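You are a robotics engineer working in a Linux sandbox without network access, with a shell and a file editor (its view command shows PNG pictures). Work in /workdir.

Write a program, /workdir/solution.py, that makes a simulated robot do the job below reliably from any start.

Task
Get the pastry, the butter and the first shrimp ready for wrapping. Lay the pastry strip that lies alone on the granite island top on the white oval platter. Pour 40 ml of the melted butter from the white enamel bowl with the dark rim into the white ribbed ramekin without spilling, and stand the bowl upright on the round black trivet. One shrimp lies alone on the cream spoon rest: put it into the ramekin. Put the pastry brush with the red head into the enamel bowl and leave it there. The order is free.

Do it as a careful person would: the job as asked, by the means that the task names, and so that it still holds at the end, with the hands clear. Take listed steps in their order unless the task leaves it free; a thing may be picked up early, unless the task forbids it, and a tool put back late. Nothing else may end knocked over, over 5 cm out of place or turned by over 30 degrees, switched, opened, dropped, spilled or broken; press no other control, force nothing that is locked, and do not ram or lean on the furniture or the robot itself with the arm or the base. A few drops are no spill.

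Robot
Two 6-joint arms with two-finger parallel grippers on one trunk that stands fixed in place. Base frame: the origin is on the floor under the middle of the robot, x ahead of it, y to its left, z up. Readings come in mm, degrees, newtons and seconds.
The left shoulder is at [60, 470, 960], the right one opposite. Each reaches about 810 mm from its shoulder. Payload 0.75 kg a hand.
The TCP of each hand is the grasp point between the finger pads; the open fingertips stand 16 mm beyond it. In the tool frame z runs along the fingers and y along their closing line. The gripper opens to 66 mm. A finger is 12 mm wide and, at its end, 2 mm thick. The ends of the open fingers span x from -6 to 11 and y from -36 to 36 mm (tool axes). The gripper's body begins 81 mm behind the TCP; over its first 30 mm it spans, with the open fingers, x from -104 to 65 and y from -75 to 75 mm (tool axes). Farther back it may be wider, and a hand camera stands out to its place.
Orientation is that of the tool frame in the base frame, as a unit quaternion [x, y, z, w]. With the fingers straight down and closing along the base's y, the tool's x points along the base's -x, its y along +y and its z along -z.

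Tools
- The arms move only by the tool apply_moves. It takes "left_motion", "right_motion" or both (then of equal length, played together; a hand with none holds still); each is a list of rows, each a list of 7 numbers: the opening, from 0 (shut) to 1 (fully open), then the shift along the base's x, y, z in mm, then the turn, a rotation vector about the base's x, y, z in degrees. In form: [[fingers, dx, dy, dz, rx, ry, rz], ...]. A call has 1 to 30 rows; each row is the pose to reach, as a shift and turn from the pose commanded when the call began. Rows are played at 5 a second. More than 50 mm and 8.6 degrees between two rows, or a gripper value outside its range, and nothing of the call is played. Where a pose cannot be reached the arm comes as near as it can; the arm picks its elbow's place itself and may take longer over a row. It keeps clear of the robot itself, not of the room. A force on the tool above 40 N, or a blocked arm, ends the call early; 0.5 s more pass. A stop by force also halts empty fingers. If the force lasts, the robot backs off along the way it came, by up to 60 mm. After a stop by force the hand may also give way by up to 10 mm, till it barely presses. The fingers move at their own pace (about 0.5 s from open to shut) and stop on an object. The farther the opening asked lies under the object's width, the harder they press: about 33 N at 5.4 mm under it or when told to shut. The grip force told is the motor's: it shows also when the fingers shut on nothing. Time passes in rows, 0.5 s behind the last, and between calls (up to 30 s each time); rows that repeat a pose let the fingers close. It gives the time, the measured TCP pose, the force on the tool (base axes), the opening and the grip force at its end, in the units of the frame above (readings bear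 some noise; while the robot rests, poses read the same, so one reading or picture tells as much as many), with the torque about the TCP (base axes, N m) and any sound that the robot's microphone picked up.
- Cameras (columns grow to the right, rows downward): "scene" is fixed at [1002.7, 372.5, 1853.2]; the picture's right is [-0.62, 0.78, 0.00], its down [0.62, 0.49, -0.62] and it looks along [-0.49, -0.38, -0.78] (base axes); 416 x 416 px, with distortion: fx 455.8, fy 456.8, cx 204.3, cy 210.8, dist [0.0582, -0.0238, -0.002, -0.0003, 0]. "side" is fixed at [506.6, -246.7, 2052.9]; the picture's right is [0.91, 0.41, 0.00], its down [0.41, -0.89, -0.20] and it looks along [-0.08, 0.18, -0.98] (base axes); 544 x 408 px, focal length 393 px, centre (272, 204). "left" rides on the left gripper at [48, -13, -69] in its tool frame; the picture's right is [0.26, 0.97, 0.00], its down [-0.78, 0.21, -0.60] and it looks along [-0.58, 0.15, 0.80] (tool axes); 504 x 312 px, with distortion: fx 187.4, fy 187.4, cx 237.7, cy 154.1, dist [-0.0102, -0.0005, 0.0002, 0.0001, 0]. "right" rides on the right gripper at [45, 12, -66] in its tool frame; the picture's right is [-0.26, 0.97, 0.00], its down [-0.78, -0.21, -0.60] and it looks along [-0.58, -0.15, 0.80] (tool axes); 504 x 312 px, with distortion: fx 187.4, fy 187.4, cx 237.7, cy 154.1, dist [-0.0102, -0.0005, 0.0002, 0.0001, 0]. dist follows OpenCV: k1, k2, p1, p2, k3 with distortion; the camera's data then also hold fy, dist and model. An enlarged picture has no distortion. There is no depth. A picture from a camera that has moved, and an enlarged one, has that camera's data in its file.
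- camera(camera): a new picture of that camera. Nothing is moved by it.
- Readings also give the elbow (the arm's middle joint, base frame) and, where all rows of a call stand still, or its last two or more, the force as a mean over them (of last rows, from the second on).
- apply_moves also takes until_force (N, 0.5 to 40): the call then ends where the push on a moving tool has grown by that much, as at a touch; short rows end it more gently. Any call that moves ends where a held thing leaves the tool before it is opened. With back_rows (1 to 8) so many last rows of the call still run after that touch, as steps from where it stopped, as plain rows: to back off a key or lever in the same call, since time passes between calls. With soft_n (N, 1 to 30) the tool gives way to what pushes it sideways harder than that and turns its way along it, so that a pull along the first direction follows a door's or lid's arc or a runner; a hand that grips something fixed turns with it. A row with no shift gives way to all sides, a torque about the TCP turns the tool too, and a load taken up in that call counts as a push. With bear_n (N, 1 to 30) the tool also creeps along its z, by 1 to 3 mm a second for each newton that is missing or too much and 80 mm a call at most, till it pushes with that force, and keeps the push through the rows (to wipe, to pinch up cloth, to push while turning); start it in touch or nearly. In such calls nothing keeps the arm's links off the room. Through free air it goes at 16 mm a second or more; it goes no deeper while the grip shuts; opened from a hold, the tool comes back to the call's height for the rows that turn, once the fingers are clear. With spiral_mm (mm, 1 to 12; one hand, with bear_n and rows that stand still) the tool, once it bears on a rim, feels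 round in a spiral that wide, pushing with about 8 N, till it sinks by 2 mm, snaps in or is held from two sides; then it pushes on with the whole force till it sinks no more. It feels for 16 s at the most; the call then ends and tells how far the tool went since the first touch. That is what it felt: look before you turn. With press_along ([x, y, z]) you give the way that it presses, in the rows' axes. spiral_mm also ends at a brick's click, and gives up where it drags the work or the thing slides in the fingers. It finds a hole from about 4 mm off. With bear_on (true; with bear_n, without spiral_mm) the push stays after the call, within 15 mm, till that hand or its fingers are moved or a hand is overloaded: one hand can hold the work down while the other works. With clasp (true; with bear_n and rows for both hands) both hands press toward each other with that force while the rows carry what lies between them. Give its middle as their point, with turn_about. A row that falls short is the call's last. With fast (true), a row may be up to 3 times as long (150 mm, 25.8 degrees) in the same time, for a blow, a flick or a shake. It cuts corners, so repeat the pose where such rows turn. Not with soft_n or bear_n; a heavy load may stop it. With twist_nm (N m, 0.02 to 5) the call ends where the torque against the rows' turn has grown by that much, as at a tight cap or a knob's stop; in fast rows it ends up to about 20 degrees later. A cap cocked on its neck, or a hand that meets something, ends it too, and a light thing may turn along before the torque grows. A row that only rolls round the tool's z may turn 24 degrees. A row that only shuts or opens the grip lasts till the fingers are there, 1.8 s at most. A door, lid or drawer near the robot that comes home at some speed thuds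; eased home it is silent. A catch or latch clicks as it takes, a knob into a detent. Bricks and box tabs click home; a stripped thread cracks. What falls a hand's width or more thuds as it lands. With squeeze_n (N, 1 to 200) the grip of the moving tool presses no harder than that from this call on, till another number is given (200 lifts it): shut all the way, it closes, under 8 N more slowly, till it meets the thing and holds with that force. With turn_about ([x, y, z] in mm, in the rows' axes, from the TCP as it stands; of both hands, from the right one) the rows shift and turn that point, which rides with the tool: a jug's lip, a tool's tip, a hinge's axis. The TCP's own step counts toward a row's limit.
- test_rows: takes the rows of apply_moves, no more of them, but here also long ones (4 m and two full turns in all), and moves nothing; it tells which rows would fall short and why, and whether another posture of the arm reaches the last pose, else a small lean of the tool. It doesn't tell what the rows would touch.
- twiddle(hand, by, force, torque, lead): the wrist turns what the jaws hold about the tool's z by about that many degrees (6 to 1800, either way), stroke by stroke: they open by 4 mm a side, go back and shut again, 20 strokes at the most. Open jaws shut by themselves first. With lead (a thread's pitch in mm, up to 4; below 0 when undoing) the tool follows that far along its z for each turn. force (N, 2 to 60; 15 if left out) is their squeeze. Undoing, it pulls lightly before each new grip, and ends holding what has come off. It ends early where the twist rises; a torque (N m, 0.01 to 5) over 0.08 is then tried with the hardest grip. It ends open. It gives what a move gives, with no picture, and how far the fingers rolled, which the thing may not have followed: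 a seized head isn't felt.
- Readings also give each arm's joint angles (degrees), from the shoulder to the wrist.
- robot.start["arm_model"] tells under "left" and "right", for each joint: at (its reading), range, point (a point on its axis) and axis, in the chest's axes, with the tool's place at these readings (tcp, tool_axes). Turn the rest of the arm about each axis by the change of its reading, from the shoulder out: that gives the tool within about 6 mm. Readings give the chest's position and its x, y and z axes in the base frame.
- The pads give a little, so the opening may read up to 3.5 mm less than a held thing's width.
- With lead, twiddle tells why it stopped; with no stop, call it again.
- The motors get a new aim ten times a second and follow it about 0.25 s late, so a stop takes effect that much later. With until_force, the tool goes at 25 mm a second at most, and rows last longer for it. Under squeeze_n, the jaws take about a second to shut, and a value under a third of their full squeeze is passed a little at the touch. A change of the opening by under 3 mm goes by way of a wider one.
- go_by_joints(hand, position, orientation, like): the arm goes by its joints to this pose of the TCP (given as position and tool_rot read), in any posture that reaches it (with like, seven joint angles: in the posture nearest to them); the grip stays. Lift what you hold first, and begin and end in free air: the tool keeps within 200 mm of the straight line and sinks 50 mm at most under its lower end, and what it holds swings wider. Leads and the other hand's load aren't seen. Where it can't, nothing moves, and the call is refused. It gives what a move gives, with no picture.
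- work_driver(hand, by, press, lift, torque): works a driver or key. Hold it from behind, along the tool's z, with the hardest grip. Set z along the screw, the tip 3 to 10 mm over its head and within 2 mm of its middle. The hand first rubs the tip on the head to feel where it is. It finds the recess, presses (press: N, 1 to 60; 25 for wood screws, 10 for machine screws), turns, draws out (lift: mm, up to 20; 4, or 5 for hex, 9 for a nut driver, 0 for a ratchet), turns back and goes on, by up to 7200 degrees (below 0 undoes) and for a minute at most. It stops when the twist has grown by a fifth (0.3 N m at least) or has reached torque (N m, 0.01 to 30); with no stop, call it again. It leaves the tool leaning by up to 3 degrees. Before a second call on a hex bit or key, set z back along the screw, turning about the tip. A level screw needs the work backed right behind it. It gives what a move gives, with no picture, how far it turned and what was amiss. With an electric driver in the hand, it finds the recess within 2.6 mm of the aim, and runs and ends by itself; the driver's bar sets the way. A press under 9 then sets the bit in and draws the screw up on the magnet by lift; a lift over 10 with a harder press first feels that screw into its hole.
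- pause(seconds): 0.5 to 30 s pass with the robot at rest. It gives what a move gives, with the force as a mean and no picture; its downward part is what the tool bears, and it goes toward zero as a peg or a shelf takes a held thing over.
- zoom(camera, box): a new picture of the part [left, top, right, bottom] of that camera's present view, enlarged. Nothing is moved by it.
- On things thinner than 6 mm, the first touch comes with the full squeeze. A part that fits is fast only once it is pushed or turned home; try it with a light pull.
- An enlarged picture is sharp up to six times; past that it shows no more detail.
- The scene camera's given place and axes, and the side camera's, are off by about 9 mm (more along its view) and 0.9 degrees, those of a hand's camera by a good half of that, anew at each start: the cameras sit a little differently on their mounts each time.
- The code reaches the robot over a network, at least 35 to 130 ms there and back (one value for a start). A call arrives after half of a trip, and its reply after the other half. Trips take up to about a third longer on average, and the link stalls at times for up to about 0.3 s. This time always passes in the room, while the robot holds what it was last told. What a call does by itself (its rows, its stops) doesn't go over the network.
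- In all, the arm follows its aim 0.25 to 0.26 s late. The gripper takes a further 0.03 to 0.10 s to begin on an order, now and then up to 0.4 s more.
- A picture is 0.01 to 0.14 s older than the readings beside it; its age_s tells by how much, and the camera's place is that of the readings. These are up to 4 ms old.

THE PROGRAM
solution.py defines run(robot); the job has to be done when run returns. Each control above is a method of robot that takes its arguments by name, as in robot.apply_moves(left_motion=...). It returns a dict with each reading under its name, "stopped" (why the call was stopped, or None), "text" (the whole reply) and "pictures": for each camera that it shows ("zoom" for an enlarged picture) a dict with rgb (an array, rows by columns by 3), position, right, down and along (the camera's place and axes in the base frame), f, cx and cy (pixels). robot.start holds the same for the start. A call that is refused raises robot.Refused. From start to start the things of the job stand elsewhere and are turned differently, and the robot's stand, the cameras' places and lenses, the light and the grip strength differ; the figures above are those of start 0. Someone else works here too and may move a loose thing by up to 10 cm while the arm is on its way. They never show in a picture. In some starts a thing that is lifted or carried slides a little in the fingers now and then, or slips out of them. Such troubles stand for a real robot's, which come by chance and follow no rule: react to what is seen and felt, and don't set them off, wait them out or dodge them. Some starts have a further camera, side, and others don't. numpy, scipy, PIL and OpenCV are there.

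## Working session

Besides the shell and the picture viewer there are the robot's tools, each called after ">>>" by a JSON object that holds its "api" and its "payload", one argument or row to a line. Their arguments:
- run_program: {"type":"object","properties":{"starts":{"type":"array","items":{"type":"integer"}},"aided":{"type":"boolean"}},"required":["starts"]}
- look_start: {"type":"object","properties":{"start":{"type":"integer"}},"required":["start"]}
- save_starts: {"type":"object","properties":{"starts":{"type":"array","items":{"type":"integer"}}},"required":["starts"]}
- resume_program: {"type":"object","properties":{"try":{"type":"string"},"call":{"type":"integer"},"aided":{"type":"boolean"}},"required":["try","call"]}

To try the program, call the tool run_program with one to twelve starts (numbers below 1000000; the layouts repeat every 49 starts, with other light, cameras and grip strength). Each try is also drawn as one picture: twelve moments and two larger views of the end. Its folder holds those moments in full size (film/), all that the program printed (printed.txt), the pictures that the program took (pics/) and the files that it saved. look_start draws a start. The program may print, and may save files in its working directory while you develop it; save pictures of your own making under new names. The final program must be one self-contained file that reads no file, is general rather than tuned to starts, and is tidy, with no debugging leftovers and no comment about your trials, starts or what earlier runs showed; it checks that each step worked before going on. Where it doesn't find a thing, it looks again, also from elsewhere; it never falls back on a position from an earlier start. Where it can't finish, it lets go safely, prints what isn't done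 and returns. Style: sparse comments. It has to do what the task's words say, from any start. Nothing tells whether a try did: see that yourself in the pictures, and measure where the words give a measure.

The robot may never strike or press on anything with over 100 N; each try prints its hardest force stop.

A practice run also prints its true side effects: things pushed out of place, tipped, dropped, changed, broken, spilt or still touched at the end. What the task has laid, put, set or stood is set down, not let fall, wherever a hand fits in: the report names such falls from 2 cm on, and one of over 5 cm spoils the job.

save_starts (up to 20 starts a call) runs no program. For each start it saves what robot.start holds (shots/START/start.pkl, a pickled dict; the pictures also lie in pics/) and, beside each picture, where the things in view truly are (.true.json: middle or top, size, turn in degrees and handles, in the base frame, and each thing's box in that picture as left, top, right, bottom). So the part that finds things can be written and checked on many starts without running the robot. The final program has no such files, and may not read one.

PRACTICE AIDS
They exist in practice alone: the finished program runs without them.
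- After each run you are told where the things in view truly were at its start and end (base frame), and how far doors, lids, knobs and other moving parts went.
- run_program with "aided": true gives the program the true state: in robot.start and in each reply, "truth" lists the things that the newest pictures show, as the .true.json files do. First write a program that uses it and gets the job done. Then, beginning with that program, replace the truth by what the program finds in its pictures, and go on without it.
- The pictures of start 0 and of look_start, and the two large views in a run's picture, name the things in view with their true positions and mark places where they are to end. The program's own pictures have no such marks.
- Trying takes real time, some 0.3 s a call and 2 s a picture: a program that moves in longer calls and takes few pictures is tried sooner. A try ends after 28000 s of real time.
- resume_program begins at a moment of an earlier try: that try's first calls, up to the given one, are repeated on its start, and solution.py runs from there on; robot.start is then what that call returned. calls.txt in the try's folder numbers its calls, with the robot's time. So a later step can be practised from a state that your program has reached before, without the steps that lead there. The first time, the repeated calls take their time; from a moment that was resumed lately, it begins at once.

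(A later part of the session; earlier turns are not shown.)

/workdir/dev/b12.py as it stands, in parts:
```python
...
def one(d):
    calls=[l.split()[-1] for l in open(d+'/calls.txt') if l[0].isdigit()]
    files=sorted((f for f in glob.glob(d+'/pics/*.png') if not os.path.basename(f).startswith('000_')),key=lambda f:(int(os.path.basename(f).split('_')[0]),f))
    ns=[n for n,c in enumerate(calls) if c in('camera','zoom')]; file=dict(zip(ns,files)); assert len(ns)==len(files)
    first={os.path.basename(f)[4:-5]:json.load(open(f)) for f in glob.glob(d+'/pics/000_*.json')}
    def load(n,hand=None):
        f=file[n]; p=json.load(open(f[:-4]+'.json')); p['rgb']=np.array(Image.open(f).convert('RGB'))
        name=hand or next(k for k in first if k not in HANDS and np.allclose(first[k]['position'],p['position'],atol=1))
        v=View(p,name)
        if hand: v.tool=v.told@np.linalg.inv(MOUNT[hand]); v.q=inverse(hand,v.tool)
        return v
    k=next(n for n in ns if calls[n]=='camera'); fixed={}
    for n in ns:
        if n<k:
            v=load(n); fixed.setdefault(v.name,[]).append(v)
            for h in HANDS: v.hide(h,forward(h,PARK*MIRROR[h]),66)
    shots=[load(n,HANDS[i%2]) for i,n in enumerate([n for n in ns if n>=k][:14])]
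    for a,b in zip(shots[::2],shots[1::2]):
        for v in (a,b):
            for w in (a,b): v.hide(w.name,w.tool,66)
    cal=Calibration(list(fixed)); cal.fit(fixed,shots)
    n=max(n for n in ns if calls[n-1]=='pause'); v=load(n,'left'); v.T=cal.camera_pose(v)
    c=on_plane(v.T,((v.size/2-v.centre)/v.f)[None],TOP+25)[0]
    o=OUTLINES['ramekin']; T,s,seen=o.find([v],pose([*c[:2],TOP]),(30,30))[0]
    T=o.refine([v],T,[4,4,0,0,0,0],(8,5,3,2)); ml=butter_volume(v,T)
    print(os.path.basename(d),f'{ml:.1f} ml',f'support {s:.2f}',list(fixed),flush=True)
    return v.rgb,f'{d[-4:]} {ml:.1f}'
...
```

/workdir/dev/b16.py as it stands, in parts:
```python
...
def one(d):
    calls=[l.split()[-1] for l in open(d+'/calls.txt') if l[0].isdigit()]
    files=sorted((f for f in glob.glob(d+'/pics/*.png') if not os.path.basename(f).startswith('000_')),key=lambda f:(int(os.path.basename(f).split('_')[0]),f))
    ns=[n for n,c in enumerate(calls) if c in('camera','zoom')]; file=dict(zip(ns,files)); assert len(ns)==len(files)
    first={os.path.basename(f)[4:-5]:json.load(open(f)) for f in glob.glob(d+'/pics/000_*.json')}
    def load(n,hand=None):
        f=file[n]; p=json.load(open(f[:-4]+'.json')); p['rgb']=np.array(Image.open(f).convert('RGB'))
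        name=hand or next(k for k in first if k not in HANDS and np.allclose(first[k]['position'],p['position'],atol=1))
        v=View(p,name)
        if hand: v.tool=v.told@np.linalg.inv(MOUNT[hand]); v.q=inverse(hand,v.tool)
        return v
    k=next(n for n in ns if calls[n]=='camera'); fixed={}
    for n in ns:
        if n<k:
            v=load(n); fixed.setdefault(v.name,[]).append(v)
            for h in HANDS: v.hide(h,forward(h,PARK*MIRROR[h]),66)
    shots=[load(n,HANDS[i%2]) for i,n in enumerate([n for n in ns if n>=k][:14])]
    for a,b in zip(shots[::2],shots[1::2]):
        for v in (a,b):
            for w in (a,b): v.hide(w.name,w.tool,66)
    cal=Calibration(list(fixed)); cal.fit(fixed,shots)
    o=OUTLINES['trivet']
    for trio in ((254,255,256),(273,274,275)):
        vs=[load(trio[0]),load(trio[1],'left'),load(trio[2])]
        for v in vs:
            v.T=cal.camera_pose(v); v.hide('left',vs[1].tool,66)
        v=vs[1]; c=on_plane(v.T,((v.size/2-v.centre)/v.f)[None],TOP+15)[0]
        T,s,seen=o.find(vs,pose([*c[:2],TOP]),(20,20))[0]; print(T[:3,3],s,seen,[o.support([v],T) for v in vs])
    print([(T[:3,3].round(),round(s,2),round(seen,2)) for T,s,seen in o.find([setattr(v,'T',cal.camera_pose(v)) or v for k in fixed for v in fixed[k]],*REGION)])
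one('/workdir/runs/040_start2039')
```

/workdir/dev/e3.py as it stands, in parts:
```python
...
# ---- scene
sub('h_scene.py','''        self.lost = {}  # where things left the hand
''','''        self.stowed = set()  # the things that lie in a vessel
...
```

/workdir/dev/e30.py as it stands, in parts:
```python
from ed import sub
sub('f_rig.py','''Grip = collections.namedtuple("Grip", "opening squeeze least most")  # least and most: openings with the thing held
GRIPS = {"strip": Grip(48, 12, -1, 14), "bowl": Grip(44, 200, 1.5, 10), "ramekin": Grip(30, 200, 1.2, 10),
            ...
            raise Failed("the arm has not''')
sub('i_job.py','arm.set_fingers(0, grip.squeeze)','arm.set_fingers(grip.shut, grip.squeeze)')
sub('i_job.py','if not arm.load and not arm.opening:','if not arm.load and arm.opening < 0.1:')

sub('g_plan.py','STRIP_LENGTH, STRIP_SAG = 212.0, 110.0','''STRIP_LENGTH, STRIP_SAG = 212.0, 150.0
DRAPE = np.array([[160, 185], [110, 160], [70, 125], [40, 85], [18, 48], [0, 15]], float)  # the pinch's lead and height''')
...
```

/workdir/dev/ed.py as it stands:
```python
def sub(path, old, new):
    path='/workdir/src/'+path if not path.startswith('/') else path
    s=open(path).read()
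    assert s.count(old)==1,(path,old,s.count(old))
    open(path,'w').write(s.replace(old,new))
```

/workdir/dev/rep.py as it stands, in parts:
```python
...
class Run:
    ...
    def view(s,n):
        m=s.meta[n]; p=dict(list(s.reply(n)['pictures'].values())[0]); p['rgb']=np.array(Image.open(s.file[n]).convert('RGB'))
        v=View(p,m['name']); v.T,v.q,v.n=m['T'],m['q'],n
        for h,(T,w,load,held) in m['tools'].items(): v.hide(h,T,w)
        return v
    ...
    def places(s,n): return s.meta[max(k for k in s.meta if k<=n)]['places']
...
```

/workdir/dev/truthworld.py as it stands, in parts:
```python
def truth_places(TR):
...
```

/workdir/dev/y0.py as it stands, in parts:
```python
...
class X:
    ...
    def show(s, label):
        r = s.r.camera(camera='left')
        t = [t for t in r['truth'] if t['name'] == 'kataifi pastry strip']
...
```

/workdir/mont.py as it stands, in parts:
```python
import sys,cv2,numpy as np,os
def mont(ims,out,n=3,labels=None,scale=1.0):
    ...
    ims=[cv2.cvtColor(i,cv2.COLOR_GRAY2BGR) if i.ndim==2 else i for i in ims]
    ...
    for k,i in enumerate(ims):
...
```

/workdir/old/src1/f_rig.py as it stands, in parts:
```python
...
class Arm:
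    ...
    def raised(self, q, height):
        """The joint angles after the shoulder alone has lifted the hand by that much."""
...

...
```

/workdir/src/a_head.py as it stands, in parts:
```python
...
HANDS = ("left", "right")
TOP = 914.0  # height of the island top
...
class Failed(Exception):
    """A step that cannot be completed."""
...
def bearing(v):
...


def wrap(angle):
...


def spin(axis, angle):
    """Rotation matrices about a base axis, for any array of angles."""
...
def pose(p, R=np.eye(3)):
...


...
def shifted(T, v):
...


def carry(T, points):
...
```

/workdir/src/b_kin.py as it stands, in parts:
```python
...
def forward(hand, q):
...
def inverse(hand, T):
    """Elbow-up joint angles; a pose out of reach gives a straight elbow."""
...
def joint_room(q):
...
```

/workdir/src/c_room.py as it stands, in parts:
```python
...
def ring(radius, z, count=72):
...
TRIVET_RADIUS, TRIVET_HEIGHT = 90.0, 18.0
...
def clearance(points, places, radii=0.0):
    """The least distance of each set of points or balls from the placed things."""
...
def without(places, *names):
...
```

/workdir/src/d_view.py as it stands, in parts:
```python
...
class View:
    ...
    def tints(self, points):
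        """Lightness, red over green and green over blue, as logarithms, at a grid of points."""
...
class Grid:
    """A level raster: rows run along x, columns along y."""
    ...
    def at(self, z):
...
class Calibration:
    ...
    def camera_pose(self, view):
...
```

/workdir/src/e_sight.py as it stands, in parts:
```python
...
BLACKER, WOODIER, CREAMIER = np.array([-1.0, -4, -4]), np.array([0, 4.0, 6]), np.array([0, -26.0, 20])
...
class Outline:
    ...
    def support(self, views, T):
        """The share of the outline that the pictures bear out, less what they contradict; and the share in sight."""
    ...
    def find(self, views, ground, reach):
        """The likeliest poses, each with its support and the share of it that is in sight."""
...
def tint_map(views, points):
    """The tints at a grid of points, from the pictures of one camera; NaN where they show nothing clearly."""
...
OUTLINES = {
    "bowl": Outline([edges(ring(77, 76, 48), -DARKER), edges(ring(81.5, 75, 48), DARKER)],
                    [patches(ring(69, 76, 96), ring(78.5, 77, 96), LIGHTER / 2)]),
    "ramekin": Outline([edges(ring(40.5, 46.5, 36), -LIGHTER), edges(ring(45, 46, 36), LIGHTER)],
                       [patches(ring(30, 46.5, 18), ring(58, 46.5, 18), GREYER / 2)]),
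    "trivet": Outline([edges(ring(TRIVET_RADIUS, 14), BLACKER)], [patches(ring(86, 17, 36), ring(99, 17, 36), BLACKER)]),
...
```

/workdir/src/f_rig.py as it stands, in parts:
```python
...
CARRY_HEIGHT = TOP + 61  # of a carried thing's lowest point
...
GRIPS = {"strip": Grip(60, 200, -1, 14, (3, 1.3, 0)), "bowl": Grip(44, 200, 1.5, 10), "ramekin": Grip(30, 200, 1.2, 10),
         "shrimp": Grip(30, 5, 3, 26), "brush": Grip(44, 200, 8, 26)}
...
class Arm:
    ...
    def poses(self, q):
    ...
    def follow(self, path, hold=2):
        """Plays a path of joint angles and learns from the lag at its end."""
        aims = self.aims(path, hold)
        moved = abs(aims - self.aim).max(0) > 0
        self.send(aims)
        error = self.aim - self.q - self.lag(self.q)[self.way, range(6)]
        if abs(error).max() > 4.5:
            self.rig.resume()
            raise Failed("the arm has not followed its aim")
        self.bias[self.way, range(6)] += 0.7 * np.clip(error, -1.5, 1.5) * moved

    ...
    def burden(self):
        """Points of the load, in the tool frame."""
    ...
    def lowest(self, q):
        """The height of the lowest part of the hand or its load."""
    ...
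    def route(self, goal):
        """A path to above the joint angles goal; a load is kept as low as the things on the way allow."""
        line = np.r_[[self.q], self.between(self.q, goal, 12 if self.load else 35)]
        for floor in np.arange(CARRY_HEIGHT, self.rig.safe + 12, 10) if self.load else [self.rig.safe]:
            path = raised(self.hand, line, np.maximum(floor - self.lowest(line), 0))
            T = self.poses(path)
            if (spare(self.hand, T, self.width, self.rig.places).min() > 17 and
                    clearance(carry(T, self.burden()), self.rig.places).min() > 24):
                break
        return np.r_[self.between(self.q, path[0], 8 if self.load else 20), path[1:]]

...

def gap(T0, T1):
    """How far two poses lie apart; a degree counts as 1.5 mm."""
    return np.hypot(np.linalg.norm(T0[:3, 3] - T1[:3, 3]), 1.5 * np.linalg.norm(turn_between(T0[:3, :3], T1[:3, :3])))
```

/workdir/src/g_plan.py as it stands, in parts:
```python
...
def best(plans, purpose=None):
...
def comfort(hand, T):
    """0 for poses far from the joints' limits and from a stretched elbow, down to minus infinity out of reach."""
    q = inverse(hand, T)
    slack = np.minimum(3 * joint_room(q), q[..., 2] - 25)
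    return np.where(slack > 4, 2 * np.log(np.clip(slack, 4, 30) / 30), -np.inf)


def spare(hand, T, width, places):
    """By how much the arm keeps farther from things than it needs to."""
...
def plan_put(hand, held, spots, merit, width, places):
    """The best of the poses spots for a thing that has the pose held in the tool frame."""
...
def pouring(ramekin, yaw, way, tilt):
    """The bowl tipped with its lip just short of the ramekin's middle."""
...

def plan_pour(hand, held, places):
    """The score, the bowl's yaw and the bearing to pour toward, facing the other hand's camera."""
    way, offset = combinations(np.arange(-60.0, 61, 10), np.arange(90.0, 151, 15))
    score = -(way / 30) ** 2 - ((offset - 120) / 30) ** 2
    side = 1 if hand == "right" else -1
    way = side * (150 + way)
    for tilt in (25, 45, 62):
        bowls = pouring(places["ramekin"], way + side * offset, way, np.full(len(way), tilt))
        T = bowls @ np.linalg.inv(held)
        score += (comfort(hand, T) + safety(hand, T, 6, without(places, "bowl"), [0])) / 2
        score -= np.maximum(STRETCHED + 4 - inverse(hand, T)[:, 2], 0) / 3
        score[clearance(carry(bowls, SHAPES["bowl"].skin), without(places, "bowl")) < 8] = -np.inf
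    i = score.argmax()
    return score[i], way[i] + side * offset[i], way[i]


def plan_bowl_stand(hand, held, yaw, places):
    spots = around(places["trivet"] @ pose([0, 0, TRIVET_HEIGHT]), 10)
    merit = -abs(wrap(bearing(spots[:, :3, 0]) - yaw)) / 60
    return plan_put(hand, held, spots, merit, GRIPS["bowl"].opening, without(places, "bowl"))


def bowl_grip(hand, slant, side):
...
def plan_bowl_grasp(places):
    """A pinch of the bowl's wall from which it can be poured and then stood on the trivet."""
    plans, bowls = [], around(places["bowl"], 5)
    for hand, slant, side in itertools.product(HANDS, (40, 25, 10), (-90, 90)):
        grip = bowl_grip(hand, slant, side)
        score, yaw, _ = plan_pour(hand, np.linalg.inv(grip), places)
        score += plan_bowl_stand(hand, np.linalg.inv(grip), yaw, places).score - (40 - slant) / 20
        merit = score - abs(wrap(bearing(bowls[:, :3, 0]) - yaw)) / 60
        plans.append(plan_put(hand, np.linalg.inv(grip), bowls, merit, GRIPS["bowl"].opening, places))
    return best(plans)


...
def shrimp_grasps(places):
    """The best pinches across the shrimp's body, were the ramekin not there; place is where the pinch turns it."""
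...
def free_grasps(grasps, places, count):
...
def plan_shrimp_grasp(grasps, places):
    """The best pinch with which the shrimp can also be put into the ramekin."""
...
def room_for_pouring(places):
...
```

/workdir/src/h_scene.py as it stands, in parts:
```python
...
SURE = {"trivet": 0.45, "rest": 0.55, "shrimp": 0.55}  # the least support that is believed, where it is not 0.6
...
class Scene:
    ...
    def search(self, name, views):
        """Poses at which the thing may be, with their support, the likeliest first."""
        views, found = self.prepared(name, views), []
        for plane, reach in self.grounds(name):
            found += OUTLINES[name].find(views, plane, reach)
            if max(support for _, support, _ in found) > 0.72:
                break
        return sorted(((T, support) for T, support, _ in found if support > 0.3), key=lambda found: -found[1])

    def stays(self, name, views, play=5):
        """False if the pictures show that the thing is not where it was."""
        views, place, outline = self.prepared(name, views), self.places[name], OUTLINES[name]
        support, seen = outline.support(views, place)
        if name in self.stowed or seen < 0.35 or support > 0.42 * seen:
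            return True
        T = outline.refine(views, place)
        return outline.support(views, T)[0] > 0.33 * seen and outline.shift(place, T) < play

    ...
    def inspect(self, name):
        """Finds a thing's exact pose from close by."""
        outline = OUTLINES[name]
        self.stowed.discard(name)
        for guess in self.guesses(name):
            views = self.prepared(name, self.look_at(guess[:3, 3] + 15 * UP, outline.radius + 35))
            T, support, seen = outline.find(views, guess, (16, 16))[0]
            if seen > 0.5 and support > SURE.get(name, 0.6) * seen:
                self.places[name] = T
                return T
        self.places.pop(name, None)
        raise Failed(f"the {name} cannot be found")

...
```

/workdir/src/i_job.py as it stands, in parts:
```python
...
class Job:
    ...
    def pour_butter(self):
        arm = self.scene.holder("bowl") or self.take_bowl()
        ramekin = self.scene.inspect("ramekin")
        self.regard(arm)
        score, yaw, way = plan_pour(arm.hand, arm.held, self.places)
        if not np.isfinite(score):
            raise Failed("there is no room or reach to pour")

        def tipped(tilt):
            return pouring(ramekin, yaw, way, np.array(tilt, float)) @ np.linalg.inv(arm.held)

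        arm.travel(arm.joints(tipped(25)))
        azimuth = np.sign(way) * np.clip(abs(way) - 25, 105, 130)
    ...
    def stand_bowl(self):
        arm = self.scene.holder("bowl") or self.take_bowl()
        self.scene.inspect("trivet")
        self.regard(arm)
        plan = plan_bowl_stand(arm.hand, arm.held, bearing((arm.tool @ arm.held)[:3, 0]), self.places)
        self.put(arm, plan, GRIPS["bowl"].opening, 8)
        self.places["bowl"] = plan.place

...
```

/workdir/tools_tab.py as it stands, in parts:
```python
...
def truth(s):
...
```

```bash
cd /workdir; grep -n -A30 'put_shrimp' /tmp/d20/dev.txt | cut -c1-250 | head -48; grep -n "BLACKER\b.*=\|def tints" -A8 src/d_view.py src/e_sight.py | head -50; cat dev/b5.py
```

```text
107:[240 319.1]  > put_shrimp()
108-[244 331.7]    point_camera(Plan(-1.2 left <[ 518.    43.3 1031. ] x-80 z145/-55> | None)) -> None  
109-[247 331.7]    inspect(ramekin) -> <[576.3 -23.6 914. ] x0 z0/0> (1.00, 1.00)  
110-[249 337.1]    point_camera(Plan(-2.2 left <[ 605.    87.2 1021.1] x-68 z139/-39> | None)) -> None  
111-[252 337.1]    inspect(rest) -> <[688.8  31.8 914. ] x0 z0/0> (1.00, 1.00)  
112-[254 341.3]    point_camera(Plan(-2.3 left <[ 600.9   91.  1040.2] x-68 z139/-39> | None)) -> None  
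113-[257 341.3]    inspect(shrimp) -> <[684.7  35.6 933.1] x6 z17/180> (1.00, 1.00)  
114-[257 341.3]    room_for_shrimp({..}) -> [505.6  47.1 914. ]  5s
115-[257 341.3]    > move_ramekin([505.6  47.1 914. ])
116-[257 341.3]      > take(ramekin Plan(-7.7 left <[590.5  16.7 960.9] x-30 z140/-30> | <[576.3 -23.6 914. ] x0 z0/0>))
117-[258 342.5]        set_fingers(left 30) -> None <[ 601.2   91.4 1040.2] x-68 z139/-39> w30.0 q[ -34.   38.   46.   -4.   56. -152.] e[-0.  -1.4 -0.4  0.  -0.2  0. ] F[0.4, 0.3, 0.1] 
118-[260 348.1]        point_camera(Plan(-1.3 right <[ 538.8 -128.2 1123.7] x75 z133/75> | None)) -> None  
119-[263 361.7]        approach(left <[590.5  16.7 960.9] x-30 z140/-30>) -> None err [-0. -0.  0.] <[590.2  17.  985.9] x-30 z138/-31> w30.0 q[-43.  50.  36.  10.  54. 164.] e[-0.  -1.4 -0.4  0.  -0.2  0. ] F[0.4, 0.3, 0.1] 
120-[271 369.7]        lower(left 960.89) -> 959.80 <[590.5  16.7 959.8] x-30 z140/-30> w30.0 q[-43.  52.  36.  10.  54. 164.] e[-0.  -1.4 -0.4  0.  -0.2  0. ] F[0.4, 0.3, 0.1] 
121-[272 370.9]        set_fingers(left 0 200) -> None <[590.5  16.7 959.8] x-30 z140/-30> w9 q[-43.  52.  36.  10.  54. 164.] e[-0.  -1.4 -0.4  0.  -0.2  0. ] F[0.4, 0.3, 0.1] 
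122-[272 370.9]      < take -> left  
123-[288 394.9]      lower(left 953.80) -> 953.77 <[519.6  87.2 953.8] x-30 z141/-30> w9 q[-42.  27.  81.  14.  34. 159.] e[-0.  -1.4 -0.4  0.  -0.2 -0. ] F[0.4, 0.3, 0.1] 
124-[289 396.1]      set_fingers(left 30) -> None <[519.6  87.2 953.8] x-30 z141/-30> w30.0 q[-42.  27.  81.  14.  34. 159.] e[-0.  -1.4 -0.4  0.  -0.2 -0. ] F[0.4, 0.3, 0.1] 
125-[292 401.9]    point_camera(Plan(-0.2 left <[ 434.8   74.5 1040. ] x-30 z150/-30> | None)) -> None  
126-[296 401.9]    inspect(ramekin) -> <[505.   47.2 914. ] x0 z0/0> (1.00, 1.00)  
127-[298 406.1]    point_camera(Plan(-2.6 left <[ 587.8   60.3 1016.7] x11 z133/-22> | None)) -> None  
128-[302 406.1]    inspect(rest) -> <[688.8  31.8 914. ] x0 z0/0> (1.00, 1.00)  
129-[304 409.7]    point_camera(Plan(-2.4 left <[ 583.7   64.1 1035.9] x11 z133/-22> | None)) -> None  
130-[308 409.7]    inspect(shrimp) -> <[684.7  35.6 933.1] x6 z17/180> (1.00, 1.00)  
131-[308 409.7]    > take(shrimp Plan(-12.0 left <[667.8  26.2 941.6] x176 z119/-15> | <[690.6  31.1 934.9] x-27 z17/-180>))
132-[309 410.9]      set_fingers(left 30) -> None <[ 583.7   64.  1035.9] x11 z133/-22> w30.0 q[-42.  36.  53.  20.  48. 128.] e[-0.  -1.4 -0.4  0.  -0.2  0. ] F[0.4, 0.3, 0.1] 
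133-[311 414.1]      point_camera(Plan(-1.2 right <[ 529.6 -119.6 1168.9] x85 z134/53> | None)) -> None  
134-[314 422.9]      NEAR left None ramekin 14@7 56@7 60@0 of 10
135-[314 425.5]      approach(left <[667.8  26.2 941.6] x176 z119/-15>) -> None err [0. 0. 0.] <[668.   26.1 966.5] x178 z117/-15> w30.0 q[-42.  60.  31.  42.  37. -55.] e[ 0.  -1.4 -0.4  0.  -0.2 -0. ] F[0.4, 0.3, 0.1] 
136-[322 433.5]      lower(left 941.62) -> 940.56 <[667.9  26.3 940.6] x176 z119/-15> w30.0 q[-42.  62.  31.  42.  37. -55.] e[-0.  -1.4 -0.4 -0.  -0.2  0. ] F[0.4, 0.3, 0.1] 
137-[323 434.7]      set_fingers(left 0 5) -> None <[667.9  26.3 940.6] x176 z119/-15> w9 q[-42.  62.  31.  42.  37. -55.] e[-0.  -1.4 -0.4 -0.  -0.2  0. ] F[0.4, 0.3, 0.1] 
src/d_view.py:81:    def tints(self, points):
src/d_view.py-82-        """Lightness, red over green and green over blue, as logarithms, at a grid of points."""
src/d_view.py-83-        if self.colours is None:
src/d_view.py-84-            size = (self.eye[2] - TOP) / self.f[0]
src/d_view.py-85-            r, g, b = np.log(blur(self.rgb, np.clip(0.4 / size, 0.4, 3)) + 4).transpose(2, 0, 1)
src/d_view.py-86-            self.colours = np.dstack([(r + g + b) / 3, r - g, g - b])
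src/d_view.py-87-        return self.sample(points, self.colours)
src/d_view.py-88-
src/d_view.py-89-
--
src/e_sight.py:7:BLACKER, WOODIER, CREAMIER = np.array([-1.0, -4, -4]), np.array([0, 4.0, 6]), np.array([0, -26.0, 20])
src/e_sight.py-8-SLIDES, TURNS = [50, 50, 0, 0, 0, 0], [50, 50, 0, 0, 0, 20]
src/e_sight.py-9-SLIPS = {"bowl": [8, 4, 8, 4, 12, 4], "brush": [6, 1, 6, 0.5, 8, 1]}  # between the fingers
src/e_sight.py-10-
src/e_sight.py-11-
src/e_sight.py-12-def edges(line, colour):
src/e_sight.py-13-    """Rows of point, direction and colour for a line that has more of that colour on its left."""
src/e_sight.py-14-    return np.c_[line, unit(np.gradient(np.asarray(line, float), axis=0)), np.tile(colour, (len(line), 1))]
src/e_sight.py-15-
exec(open('/workdir/dev/lib.py').read())
from tools_tab import truth
exec(open('/workdir/dev/truthworld.py').read())
np.set_printoptions(precision=0)
def el(p,shift=np.zeros(3)): return -1 if p.pose is None else int(inverse(p.hand,shifted(p.pose,shift))[2])
def mv(t,P):
    d=t-P['ramekin'][:3,3]
    if not d.any(): return 'stay'
    p=plan_ramekin_move(t,P); P['ramekin']=pose(t); return f'move {t[:2]} {p.hand} {p.score:.1f} el {el(p)},{el(p,d)}'
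for N in map(int,sys.argv[1:]):
    P=truth_places(truth(N)); S=P.pop('shrimp'); t0=time.time(); home=P['ramekin'][:3,3]
    a=plan_bowl_grasp(P).score; m=mv(room_for_pouring(P),P); p=plan_bowl_grasp(P)
    held=np.linalg.inv(p.pose)@p.place; s,yaw,way=plan_pour(p.hand,held,P); q=inverse(p.hand,pouring(P['ramekin'],yaw,way,np.array([25.,45]))@np.linalg.inv(held))[:,2]
    out=f'{N} {home[:2]} bowl {a:.1f} {m} -> {p.score:.1f} el {q} {time.time()-t0:.0f}s'
    if not os.environ.get('POUR'):
        P['bowl']=P['trivet']@pose([0,0,18]); P['shrimp']=S; m=mv(room_for_shrimp(P),P); p=plan_shrimp_grasp(shrimp_grasps(P),P)
        out+=f'\n     shrimp {m} -> {p.hand} {p.score:.1f} at {p.pose[:2,3]-S[:2,3]} el {el(p)}'; P.pop('shrimp')
        if np.linalg.norm(P['ramekin'][:3,3]-home)>40: out+=' back '+mv(home,P)
    print(out,f'{time.time()-t0:.0f}s',flush=True)
```

```bash
cd /workdir; python3 - <<'E'
s=open('dev/b16.py').read()
s=s.replace("print(T[:3,3],s,seen,[o.support([v],T) for v in vs])","""print(T[:3,3],s,seen)
        gr=Grid((380,-600),(640,560),6).at(TOP)
        for v in shots+[v for k in fixed for v in fixed[k]]: v.T=cal.camera_pose(v)
        stone={k:np.nanmedian(tint_map(fixed.get(k) or [x for x in shots if x.name==k],gr),(0,1)) for k in first}
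        for d in ([0,0,0],[3,0,0],[-8,0,0],[-25,0,0],[0,25,0],[-80,0,0]):
            rim=carry(shifted(T,d),ring(86,17)); out=[]
            for v in vs:
                t,sh=v.tints(rim); b=(t-stone[v.name])[sh]@BLACKER; out.append((len(b),np.percentile(b,[5,20,50]).round(2).tolist()))
            print(d,out)""").replace("    print([(T[:3,3].round()","    #")
open('dev/b16.py','w').write(s)
E
python3 dev/b16.py
```

```text
[ 330.41 -141.19  914.  ] 0.3235273095376698 1.0
Traceback (most recent call last):
  File "/workdir/dev/b16.py", line 43, in <module>
    one('/workdir/runs/040_start2039')
    ~~~^^^^^^^^^^^^^^^^^^^^^^^^^^^^^^^
  File "/workdir/dev/b16.py", line 40, in one
    t,sh=v.tints(rim); b=(t-stone[v.name])[sh]@BLACKER; out.append((len(b),np.percentile(b,[5,20,50]).round(2).tolist()))
         ~~~~~~~^^^^^
  File "/workdir/src/d_view.py", line 87, in tints
    return self.sample(points, self.colours)
           ~~~~~~~~~~~^^^^^^^^^^^^^^^^^^^^^^
  File "/workdir/src/d_view.py", line 40, in sample
    inside &= cv2.remap(self.hidden, u[..., 0], u[..., 1], cv2.INTER_NEAREST) == 0
ValueError: non-broadcastable output operand with shape (72,) doesn't match the broadcast shape (72,72)
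```

>>> {"api": "save_starts", "payload": {
  "starts": [2029]
}}

```text
shots/2029: start.pkl, pics/000_scene.true.json, pics/000_right.true.json, pics/000_left.true.json, pics/000_side.true.json
```

```bash
cd /workdir; sed -i 's/rim=carry(shifted(T,d),ring(86,17));/rim=carry(shifted(T,d),ring(86,17))[None];/' dev/b16.py; python3 dev/b16.py; cat tools_tab.py | head -20; cat dev/truthworld.py
```

```text
[ 330.41 -141.19  914.  ] 0.3235273095376698 1.0
[0, 0, 0] [(72, [1.47, 1.59, 1.77]), (56, [1.57, 1.67, 1.87]), (72, [1.48, 1.66, 1.77])]
[3, 0, 0] [(72, [1.41, 1.55, 1.72]), (55, [1.48, 1.62, 1.86]), (72, [1.44, 1.63, 1.75])]
[-8, 0, 0] [(72, [1.15, 1.49, 1.78]), (58, [0.79, 0.91, 1.61]), (72, [0.68, 1.58, 1.75])]
[-25, 0, 0] [(68, [0.68, 1.09, 1.68]), (61, [0.2, 0.6, 0.99]), (72, [0.59, 1.06, 1.73])]
[0, 25, 0] [(72, [0.07, 0.65, 1.63]), (66, [0.08, 0.5, 1.48]), (69, [-0.04, 0.16, 1.65])]
[-80, 0, 0] [(48, [0.72, 1.38, 1.92]), (65, [0.19, 0.7, 2.0]), (69, [0.75, 1.48, 1.89])]
[ 330.96 -140.71  914.  ] 0.3159928310110613 1.0
[0, 0, 0] [(72, [1.48, 1.58, 1.75]), (54, [1.51, 1.63, 1.8]), (72, [1.43, 1.62, 1.75])]
[3, 0, 0] [(72, [1.4, 1.52, 1.74]), (53, [1.44, 1.6, 1.84]), (72, [1.45, 1.66, 1.76])]
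[-8, 0, 0] [(72, [1.1, 1.56, 1.75]), (55, [0.8, 0.97, 1.61]), (71, [0.74, 1.58, 1.72])]
[-25, 0, 0] [(68, [0.66, 1.1, 1.64]), (60, [0.24, 0.64, 1.04]), (71, [0.58, 1.09, 1.74])]
[0, 25, 0] [(72, [0.04, 0.7, 1.63]), (66, [0.03, 0.61, 1.2]), (69, [-0.07, 0.1, 1.54])]
[-80, 0, 0] [(50, [0.69, 1.53, 1.94]), (65, [0.15, 0.67, 1.9]), (70, [0.83, 1.5, 1.91])]
import json,glob,pickle,numpy as np
def truth(s):
    T={}
    for f in sorted(glob.glob(f'/workdir/shots/{s}/pics/*.true.json')):
        for t in json.load(open(f))['things']: T[t['name']]=t
    return T
if __name__=='__main__':
  for s in range(60):
    T=truth(s); d=pickle.load(open(f'shots/{s}/start.pkl','rb'))
    o=f'{s:2d} '+('S ' if 'side' in d['pictures'] else '- ')
    for n in ['kataifi pastry strip','serving platter','white enamel bowl','ramekin','trivet','peeled shrimp','pastry brush']:
        t=T.get(n)
        if t is None: o+=' None'; continue
        o+=' |'+' '.join(f'{v:4.0f}' for v in t['centre'])+(f" y{t['yaw']:4.0f}" if 'yaw' in t and n in('serving platter','pastry brush') else '')
    print(o, set(T)-set(['kataifi pastry strip','serving platter','white enamel bowl','ramekin','trivet','peeled shrimp','pastry brush']) or '')
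def truth_places(TR):
    P={}
    c=lambda n: np.array(TR[n]['centre'],float)
    for k,n in [('bowl','white enamel bowl'),('ramekin','ramekin'),('trivet','trivet'),('platter','serving platter'),('brush','pastry brush')]:
        if n in TR: P[k]=pose([*c(n)[:2],TOP],spin(2,TR[n]['yaw'] if k in('platter','brush') else 0))
    s=c('peeled shrimp')
    P['rest']=pose([s[0]+4.8,s[1]-1.2,TOP])
    P['board']=pose([s[0]+101,s[1]-400,TOP])
    P['shrimp']=P['rest']@DISH_SEAT@pose([-5.3,3.8,-3.5],spin(2,6))
    return P
```

```bash
cd /workdir; cat > /tmp/e.py <<'E'
from ed import sub
sub('h_scene.py', '''        return sorted(((T, support) for T, support, _ in found if support > 0.3), key=lambda found: -found[1])
''', '''        least = SURE.get(name, 0.6) / 2
        return sorted(((T, support) for T, support, _ in found if support > least), key=lambda found: -found[1])

    def black_rim(self, name, views, T):
        """Whether it is the trivet, with its rim black all round; against a dark floor its edge does not show."""
        if name != "trivet":
            return False
        rim = carry(T, ring(TRIVET_RADIUS - 4, 17))[None]
        samples = [(*view.tints(rim), self.stone[view.name]) for view in views]
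        black = np.concatenate([(tints - stone)[shown] @ BLACKER for tints, shown, stone in samples])
        return len(black) > 30 and np.mean(black > 1) > 0.93
''')
sub('h_scene.py', '''or seen < 0.35 or support > 0.42 * seen:''', '''or seen < 0.35 or support > 0.42 * seen or self.black_rim(name, views, place):''')
sub('h_scene.py', '''            if seen > 0.5 and support > SURE.get(name, 0.6) * seen:
''', '''            sure = SURE.get(name, 0.6) * seen
            if seen > 0.5 and (support > sure or support > sure / 2 and self.black_rim(name, views, T)):
''')
sub('f_rig.py', '''        for floor in np.arange(CARRY_HEIGHT, self.rig.safe + 12, 10) if self.load else [self.rig.safe]:
            path = raised(self.hand, line, np.maximum(floor - self.lowest(line), 0))
            T = self.poses(path)
            if (spare(self.hand, T, self.width, self.rig.places).min() > 17 and
                    clearance(carry(T, self.burden()), self.rig.places).min() > 24):
''', '''        margin = 55 if self.load == "brush" else 24  # the brush's length magnifies every error
        for floor in np.arange(CARRY_HEIGHT, self.rig.safe + margin - 12, 10) if self.load else [self.rig.safe]:
            path = line
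            for _ in range(3):
                path = raised(self.hand, path, np.maximum(floor - self.lowest(path), 0))
            T = self.poses(path)
            if (spare(self.hand, T, self.width, self.rig.places).min() > 17 and
                    clearance(carry(T, self.burden()), self.rig.places).min() > margin):
''')
sub('f_rig.py', '''        moved = abs(aims - self.aim).max(0) > 0
''', '''        if self.load == "bowl" and swing(self.poses(aims) @ self.held) > 15:
            raise Failed("the bowl would tip on the way")
        moved = abs(aims - self.aim).max(0) > 0
''')
sub('f_rig.py', '''def gap(T0, T1):''', '''def swing(poses):
    """By how much a vessel tilts more on its way through these poses than at their ends, or than is harmless."""
    tilts = np.degrees(np.arccos(np.clip(poses[..., 2, 2], -1, 1)))
    return np.maximum(tilts.max(0) - np.maximum(tilts[[0, -1]].max(0), 25), 0)


def gap(T0, T1):''')
sub('g_plan.py', '''def plan_pour(hand, held, places):
''', '''def steadiness(hand, held, start, end):
    """0 where the joints carry the bowl from start to end without tipping it, down to minus infinity."""
    q = np.linspace(*(inverse(hand, bowl @ np.linalg.inv(held)) for bowl in (start, end)), 12)
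    excess = swing(forward(hand, q) @ held)
    return np.where(excess < 6, -excess / 3, -np.inf)


def plan_pour(hand, held, places, start=None):
''')
sub('g_plan.py', '''without(places, "bowl")) < 8] = -np.inf
''', '''without(places, "bowl")) < 8] = -np.inf
        if tilt == 25 and start is not None:
            score += steadiness(hand, held, start, bowls)
''')
sub('g_plan.py', '''def plan_bowl_stand(hand, held, yaw, places):''', '''def plan_bowl_stand(hand, held, start, places):''')
sub('g_plan.py', '''    merit = -abs(wrap(bearing(spots[:, :3, 0]) - yaw)) / 60
''', '''    merit = steadiness(hand, held, start, spots) - abs(wrap(bearing(spots[:, :3, 0]) - bearing(start[:3, 0]))) / 60
''')
sub('g_plan.py', '''        grip = bowl_grip(hand, slant, side)
        score, yaw, _ = plan_pour(hand, np.linalg.inv(grip), places)
        score += plan_bowl_stand(hand, np.linalg.inv(grip), yaw, places).score - (40 - slant) / 20
        merit = score - abs(wrap(bearing(bowls[:, :3, 0]) - yaw)) / 60
        plans.append(plan_put(hand, np.linalg.inv(grip), bowls, merit, GRIPS["bowl"].opening, places))
''', '''        held = np.linalg.inv(bowl_grip(hand, slant, side))
        score, yaw, way = plan_pour(hand, held, places)
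        tipped = pouring(places["ramekin"], yaw, way, np.array(25.0))
        score += plan_bowl_stand(hand, held, tipped, places).score - (40 - slant) / 20
        merit = score + steadiness(hand, held, bowls, tipped) - abs(wrap(bearing(bowls[:, :3, 0]) - yaw)) / 60
        plans.append(plan_put(hand, held, bowls, merit, GRIPS["bowl"].opening, places))
''')
sub('i_job.py', '''plan_pour(arm.hand, arm.held, self.places)''', '''plan_pour(arm.hand, arm.held, self.places, arm.tool @ arm.held)''')
sub('i_job.py', '''arm.held, bearing((arm.tool @ arm.held)[:3, 0]), self.places)''', '''arm.held, arm.tool @ arm.held, self.places)''')
E
cd dev; python3 -c "import sys; sys.path.insert(0,'.'); exec(open('/tmp/e.py').read())"; cd ..
cat > dev/b17.py <<'E'
exec(open('/workdir/dev/lib.py').read())
from tools_tab import truth
exec(open('/workdir/dev/truthworld.py').read())
np.set_printoptions(precision=0,suppress=True)
for N in map(int,sys.argv[1:]):
    P=truth_places(truth(N)); P.pop('shrimp'); t=room_for_pouring(P); mv=(t!=P['ramekin'][:3,3]).any(); P['ramekin']=pose(t); p=plan_bowl_grasp(P)
    held=np.linalg.inv(p.pose)@p.place; s,yaw,way=plan_pour(p.hand,held,P,shifted(p.place,[0,0,61])); B=pouring(P['ramekin'],yaw,way,np.array([25.,45,62])); q=inverse(p.hand,B@np.linalg.inv(held))
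    st=plan_bowl_stand(p.hand,held,B[0],P)
    print(N,mv,p.hand,f'{p.score:.1f} pour {s:.1f} stand {st.score:.1f} q6',inverse(p.hand,p.pose)[5].round(),q[:,5],inverse(p.hand,st.pose)[5].round(),'el',q[:,2],flush=True)
E
(OMP_NUM_THREADS=1 python3 dev/b17.py $(seq 0 48) > /tmp/b17.txt 2>&1 &)
python3 - <<'E'
import sys; sys.path.insert(0,'/workdir')
from tools_tab import truth
for s in (20,2029): print({k:v['centre'] for k,v in truth(s).items() if k in('peeled shrimp','ramekin','trivet')}, truth(s)['peeled shrimp'])
E
OMP_NUM_THREADS=1 python3 dev/b5.py 2029
```

```text
{'ramekin': [600.0, 0.0, 937.0], 'trivet': [429.0, -102.0, 923.0], 'peeled shrimp': [684.0, 33.0, 932.0]} {'name': 'peeled shrimp', 'centre': [684.0, 33.0, 932.0], 'corners': [[704.0, 47.0, 938.0], [683.0, 67.0, 932.0], [656.0, 16.0, 922.0], [677.0, 9.0, 933.0]], 'top_z': 943.0, 'box': [274, 323, 312, 349]}
{'ramekin': [600.0, 0.0, 937.0], 'trivet': [429.0, -102.0, 923.0], 'peeled shrimp': [684.0, 33.0, 932.0]} {'name': 'peeled shrimp', 'centre': [684.0, 33.0, 932.0], 'corners': [[704.0, 47.0, 938.0], [683.0, 67.0, 932.0], [656.0, 16.0, 922.0], [677.0, 9.0, 933.0]], 'top_z': 943.0, 'box': [164, 310, 197, 340]}
2029 [600.   0.] bowl -9.7 move [577. -23.] right -8.3 el 34,55 -> -1.3 el [54. 67.] 15s
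     shrimp stay -> left -18.4 at [-1. 23.] el 29 19s
```

```bash
cd /workdir; cat > dev/b18.py <<'E'
exec(open('/workdir/dev/lib.py').read())
from tools_tab import truth
exec(open('/workdir/dev/truthworld.py').read())
np.set_printoptions(precision=0,suppress=True)
rng=np.random.default_rng(1); LOW=25
def comfort(hand, T):
    q = inverse(hand, T)
    slack = np.minimum(3 * joint_room(q), q[..., 2] - LOW)
    return np.where(slack > 4, 2 * np.log(np.clip(slack, 4, 30) / 30), -np.inf)
def el(p): return None if p.pose is None else (round(p.score,1),inverse(p.hand,p.pose)[1:3].round().tolist(),_f(p.pose))
def _f(o): return f"z{np.degrees(np.arccos(o[2, 2])):.0f}/{bearing(o[:3, 2]):.0f}"
for k in range(7):
    P=truth_places(truth(20)); P['bowl']=P['trivet']@pose([0,0,18]); P['ramekin']=pose([577,-23,TOP])
    d=np.r_[rng.normal(0,2.5,2)+[1.5,-1.5],0]; P['rest']=shifted(P['rest'],d)@pose([0,0,0],spin(2,rng.normal(0,3))); P['shrimp']=shifted(P['shrimp'],d)@pose([*rng.normal(0,1.5,2),0],spin(2,rng.normal(0,6)))
    for LOW in (25,19):
        g=shrimp_grasps(P)
        print(k,d,LOW,len(g),el(best(free_grasps(g,P,1))),el(plan_shrimp_grasp(g,P)),el(plan_shrimp_grasp(g,{**P,'ramekin':pose([505,47,TOP])})),flush=True)
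E
OMP_NUM_THREADS=1 python3 dev/b18.py; cat /tmp/b17.txt
```

```text
0 [2. 1. 0.] 25 2 None None (np.float64(-16.5), [59.0, 34.0], 'z124/-26')
0 [2. 1. 0.] 19 9 (np.float64(-12.7), [61.0, 26.0], 'z126/-43') (np.float64(-16.8), [61.0, 26.0], 'z126/-43') (np.float64(-11.6), [63.0, 28.0], 'z118/-13')
1 [ 0. -0.  0.] 25 2 None None (np.float64(-16.9), [59.0, 32.0], 'z124/-25')
1 [ 0. -0.  0.] 19 10 (np.float64(-14.0), [60.0, 28.0], 'z128/-32') (np.float64(-17.1), [60.0, 28.0], 'z128/-32') (np.float64(-12.1), [65.0, 24.0], 'z118/-12')
2 [-0. -2.  0.] 25 7 (np.float64(-15.4), [59.0, 30.0], 'z128/-32') (np.float64(-17.8), [59.0, 30.0], 'z128/-32') (np.float64(-11.7), [61.0, 31.0], 'z119/-16')
2 [-0. -2.  0.] 19 16 (np.float64(-13.0), [61.0, 26.0], 'z128/-32') (np.float64(-15.5), [61.0, 26.0], 'z128/-32') (np.float64(-10.3), [61.0, 31.0], 'z119/-16')
3 [-0. -2.  0.] 25 3 None None (np.float64(-17.1), [60.0, 31.0], 'z123/-23')
3 [-0. -2.  0.] 19 11 (np.float64(-14.4), [62.0, 25.0], 'z127/-40') (np.float64(-18.2), [62.0, 23.0], 'z129/-36') (np.float64(-15.8), [62.0, 25.0], 'z127/-40')
4 [-5. -6.  0.] 25 5 None None None
4 [-5. -6.  0.] 19 10 (np.float64(-12.7), [60.0, 27.0], 'z130/-27') (np.float64(-15.2), [60.0, 27.0], 'z130/-27') (np.float64(-14.0), [60.0, 27.0], 'z130/-27')
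5 [ 7. -4.  0.] 25 0 None None None
5 [ 7. -4.  0.] 19 2 None None (np.float64(-12.9), [65.0, 24.0], 'z119/-17')
6 [ 0. -6.  0.] 25 3 None None (np.float64(-12.2), [62.0, 30.0], 'z119/-18')
6 [ 0. -6.  0.] 19 6 (np.float64(-14.7), [61.0, 28.0], 'z126/-36') (np.float64(-17.0), [61.0, 28.0], 'z126/-36') (np.float64(-10.6), [62.0, 30.0], 'z119/-18')
0 True right -1.3 pour -0.0 stand -0.0 q6 -155.0 [-123.  -96.  -79.] -101.0 el [54. 67. 75.]
1 False right -1.0 pour -0.0 stand -0.0 q6 -144.0 [-131. -113.  -98.] -107.0 el [55. 68. 76.]
2 False right -1.0 pour 0.0 stand -0.0 q6 -158.0 [-132. -110.  -92.] -125.0 el [68. 80. 88.]
3 False right -1.1 pour -0.1 stand -0.0 q6 -140.0 [-127. -111.  -98.] -107.0 el [55. 67. 73.]
4 False right -1.1 pour 0.0 stand -0.0 q6 -154.0 [-136. -108.  -87.] -149.0 el [78. 90. 98.]
5 False right -1.3 pour 0.0 stand -0.0 q6 -129.0 [-118.  -94.  -81.] -91.0 el [57. 68. 75.]
6 False right -1.4 pour -0.1 stand -0.0 q6 -122.0 [-115.  -95.  -84.] -89.0 el [55. 66. 71.]
7 False right -1.1 pour -0.1 stand -0.0 q6 -140.0 [-127. -111.  -98.] -107.0 el [55. 67. 73.]
8 False right -1.1 pour -0.1 stand -0.0 q6 -140.0 [-127. -111.  -98.] -107.0 el [55. 67. 73.]
9 False right -1.0 pour -0.0 stand -0.0 q6 -144.0 [-131. -113.  -98.] -115.0 el [55. 68. 76.]
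10 False right -1.1 pour -0.1 stand -0.0 q6 -140.0 [-127. -111.  -98.] -114.0 el [55. 67. 73.]
11 False right -1.1 pour 0.0 stand -0.0 q6 5.0 [37. 64. 89.] 35.0 el [63. 79. 88.]
12 False right -1.1 pour -0.1 stand -0.0 q6 -140.0 [-127. -111.  -98.] -105.0 el [55. 67. 73.]
13 False right -1.1 pour 0.0 stand -0.0 q6 -151.0 [-132. -110.  -92.] -129.0 el [68. 80. 88.]
14 False right -1.1 pour 0.0 stand -0.0 q6 11.0 [37. 64. 89.] 46.0 el [63. 79. 88.]
15 False right -1.1 pour -0.1 stand -0.0 q6 -141.0 [-127. -111.  -98.] -117.0 el [55. 67. 73.]
16 False right -1.1 pour 0.0 stand -0.0 q6 10.0 [37. 64. 89.] 48.0 el [63. 79. 88.]
17 False right -1.3 pour 0.0 stand -0.0 q6 -135.0 [-118.  -94.  -81.] -94.0 el [57. 68. 75.]
18 False right -1.0 pour 0.0 stand -0.0 q6 -153.0 [-132. -110.  -92.] -122.0 el [68. 80. 88.]
19 False right -1.0 pour -0.0 stand -0.0 q6 -144.0 [-131. -113.  -98.] -110.0 el [55. 68. 76.]
20 True right -1.3 pour -0.0 stand -0.0 q6 -140.0 [-123.  -96.  -79.] -104.0 el [54. 67. 75.]
21 False right -1.3 pour 0.0 stand -0.0 q6 -129.0 [-118.  -94.  -81.] -93.0 el [57. 68. 75.]
22 False right -1.1 pour -0.1 stand -0.0 q6 -145.0 [-127. -111.  -98.] -117.0 el [55. 67. 73.]
23 False right -1.3 pour 0.0 stand -0.0 q6 -129.0 [-118.  -94.  -81.] -93.0 el [57. 68. 75.]
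24 False right -1.0 pour 0.0 stand -0.0 q6 -158.0 [-125. -103.  -89.] -116.0 el [80. 90. 96.]
25 False right -1.4 pour -0.1 stand -0.0 q6 -129.0 [-115.  -95.  -84.] -120.0 el [55. 66. 71.]
26 False right -1.0 pour -0.0 stand -0.0 q6 -149.0 [-131. -113.  -98.] -120.0 el [55. 68. 76.]
27 False right -1.0 pour -0.0 stand -0.0 q6 -148.0 [-131. -113.  -98.] -110.0 el [55. 68. 76.]
```

```bash
cd /workdir; cat > /tmp/e.py <<'E'
from ed import sub
sub('g_plan.py', '''    slack = np.minimum(3 * joint_room(q), q[..., 2] - 25)
    return np.where(slack > 4, 2 * np.log(np.clip(slack, 4, 30) / 30), -np.inf)
''', '''    room, bend = 3 * joint_room(q), np.maximum(q[..., 2] - 25, (q[..., 2] - 21) / 2)
    return np.where((room > 4) & (bend > 1), 2 * np.log(np.clip(np.minimum(room, bend), 1, 30) / 30), -np.inf)
''')
E
cd dev; python3 -c "import sys; sys.path.insert(0,'.'); exec(open('/tmp/e.py').read())"; cd ..
python3 - <<'E'
s=open('dev/b12.py').read()
a=s.index("    n=max(n for n in ns if calls[n-1]=='pause')")
s=s[:a]+'''    vs=[load(433),load(435,'left'),load(436)]
    for v in vs: v.T=cal.camera_pose(v)
    for T,s,seen in OUTLINES['bowl'].find(vs,pose([328,-110,932]),(100,100))[:1]: print('bowl',T[:3,3],s,seen,'trivet 328 -110')
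    print({h:cal.zero[h].round(1) for h in HANDS})
one('/workdir/runs/040_start2018')
print([(j['range']) for j in st['arm_model']['right']['joints']] if 'joints' in st['arm_model']['right'] else st['arm_model']['right'])
from tools_tab import truth
exec(open('/workdir/dev/truthworld.py').read())
P=truth_places(truth(4)); P.pop('shrimp'); P.pop('bowl'); T0=forward('right',np.array([27,23,63,-5,55,-173.]))
for slant in (40,25,10):
  for side in (-90,90):
    held=np.linalg.inv(bowl_grip('right',slant,side)); B=T0@held; t=np.degrees(np.arccos(B[2,2]))
    if t<40:
        p=plan_bowl_stand('right',held,B,P); print(slant,side,round(t),p.score,inverse('right',p.pose).round(), 'old swing',swing(forward('right',np.linspace([27,23,63,-5,55,-173.],[13,-19,119,26,58,153],40))@held))
'''
open('dev/b19.py','w').write(s)
E
OMP_NUM_THREADS=1 python3 dev/b19.py; tail -21 /tmp/b17.txt
```

```text
bowl [315.12 -48.43 932.  ] 0.7054226588871745 1.0 trivet 328 -110
{'left': array([-0.1,  0.3, -0.1,  1.5,  1.7, -1.8]), 'right': array([-0.3,  0.1,  0.1,  2.1, -0.9,  1.5])}
{'at': [59.52, 10.9, 0.0, 52.33, 0.04, 117.44, 59.37], 'range': [[-175.0, 175.0], [-104.0, 70.0], [0.0, 0.0], [2.0, 178.0], [-175.0, 175.0], [-105.0, 126.0], [-175.0, 175.0]], 'point': [[60.0, -470.0, -48.1], [60.0, -470.0, 0.0], [60.0, -470.0, 0.0], [118.4, -370.7, 283.3], [209.0, -216.8, 373.4], [254.3, -139.9, 418.5], [253.6, -140.9, 313.7]], 'axis': [[0.0, 0.0, 1.0], [-0.8618, 0.5072, 0.0], [0.0, 0.0, 0.0], [-0.8618, 0.5072, 0.0], [0.4529, 0.7694, 0.4504], [-0.862, 0.507, 0.0006], [-0.0065, -0.0098, -0.9999]], 'slides': [False, False, False, False, False, False, False], 'tcp': [253.1, -141.8, 218.7], 'tool_axes': [[-1.0, -0.0021, 0.0057], [-0.0022, 1.0, -0.0098], [-0.0057, -0.0098, -0.9999]]}
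40 90 14 -0.18972458140066 [  27.  -29.  140.   -3.   27. -156.] old swing 48.59710527926835
25 90 20 -0.29917086650188246 [  28.  -25.  132.   -1.   45. -149.] old swing 34.733482447155
10 90 32 -0.41269455720171966 [  25.  -20.  125.    5.   59. -146.] old swing 15.711343232129181
28 False right -1.1 pour -0.1 stand -0.0 q6 -148.0 [-127. -111.  -98.] -111.0 el [55. 67. 73.]
29 False right -1.0 pour 0.0 stand -0.0 q6 -153.0 [-132. -110.  -92.] -116.0 el [68. 80. 88.]
30 False right -1.1 pour 0.0 stand -0.0 q6 4.0 [44. 72. 93.] 59.0 el [78. 90. 98.]
31 False right -1.3 pour 0.0 stand -0.0 q6 -139.0 [-118.  -94.  -81.] -93.0 el [57. 68. 75.]
32 False right -1.0 pour 0.0 stand -0.0 q6 -153.0 [-132. -110.  -92.] -117.0 el [68. 80. 88.]
33 False right -1.4 pour -0.1 stand -0.0 q6 -136.0 [-115.  -95.  -84.] -90.0 el [55. 66. 71.]
34 False right -1.1 pour -0.1 stand -0.0 q6 -145.0 [-127. -111.  -98.] -128.0 el [55. 67. 73.]
35 False right -1.4 pour -0.1 stand -0.0 q6 -122.0 [-115.  -95.  -84.] -89.0 el [55. 66. 71.]
36 False right -1.0 pour 0.0 stand -0.0 q6 -155.0 [-132. -110.  -92.] -116.0 el [68. 80. 88.]
37 False right -1.1 pour 0.0 stand -0.0 q6 -157.0 [-143. -116.  -91.] -149.0 el [63. 79. 88.]
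38 False right -1.1 pour -0.1 stand -0.0 q6 -140.0 [-127. -111.  -98.] -114.0 el [55. 67. 73.]
39 False right -1.1 pour 0.0 stand -0.0 q6 -154.0 [-132. -110.  -92.] -115.0 el [68. 80. 88.]
40 False right -1.0 pour -0.0 stand -0.0 q6 -144.0 [-131. -113.  -98.] -110.0 el [55. 68. 76.]
41 False right -1.1 pour -0.1 stand -0.0 q6 -140.0 [-127. -111.  -98.] -107.0 el [55. 67. 73.]
42 False right -1.1 pour 0.0 stand -0.0 q6 -152.0 [-132. -110.  -92.] -116.0 el [68. 80. 88.]
43 False right -1.1 pour -0.1 stand -0.0 q6 -140.0 [-127. -111.  -98.] -107.0 el [55. 67. 73.]
44 False right -1.1 pour 0.0 stand -0.0 q6 5.0 [37. 64. 89.] 20.0 el [63. 79. 88.]
45 False right -1.4 pour -0.1 stand -0.0 q6 -132.0 [-115.  -95.  -84.] -88.0 el [55. 66. 71.]
46 False right -1.1 pour -0.1 stand -0.0 q6 -140.0 [-127. -111.  -98.] -107.0 el [55. 67. 73.]
47 False right -1.1 pour 0.0 stand -0.0 q6 -151.0 [-132. -110.  -92.] -116.0 el [68. 80. 88.]
48 False right -1.3 pour 0.0 stand -0.0 q6 -142.0 [-118.  -94.  -81.] -105.0 el [57. 68. 75.]
```

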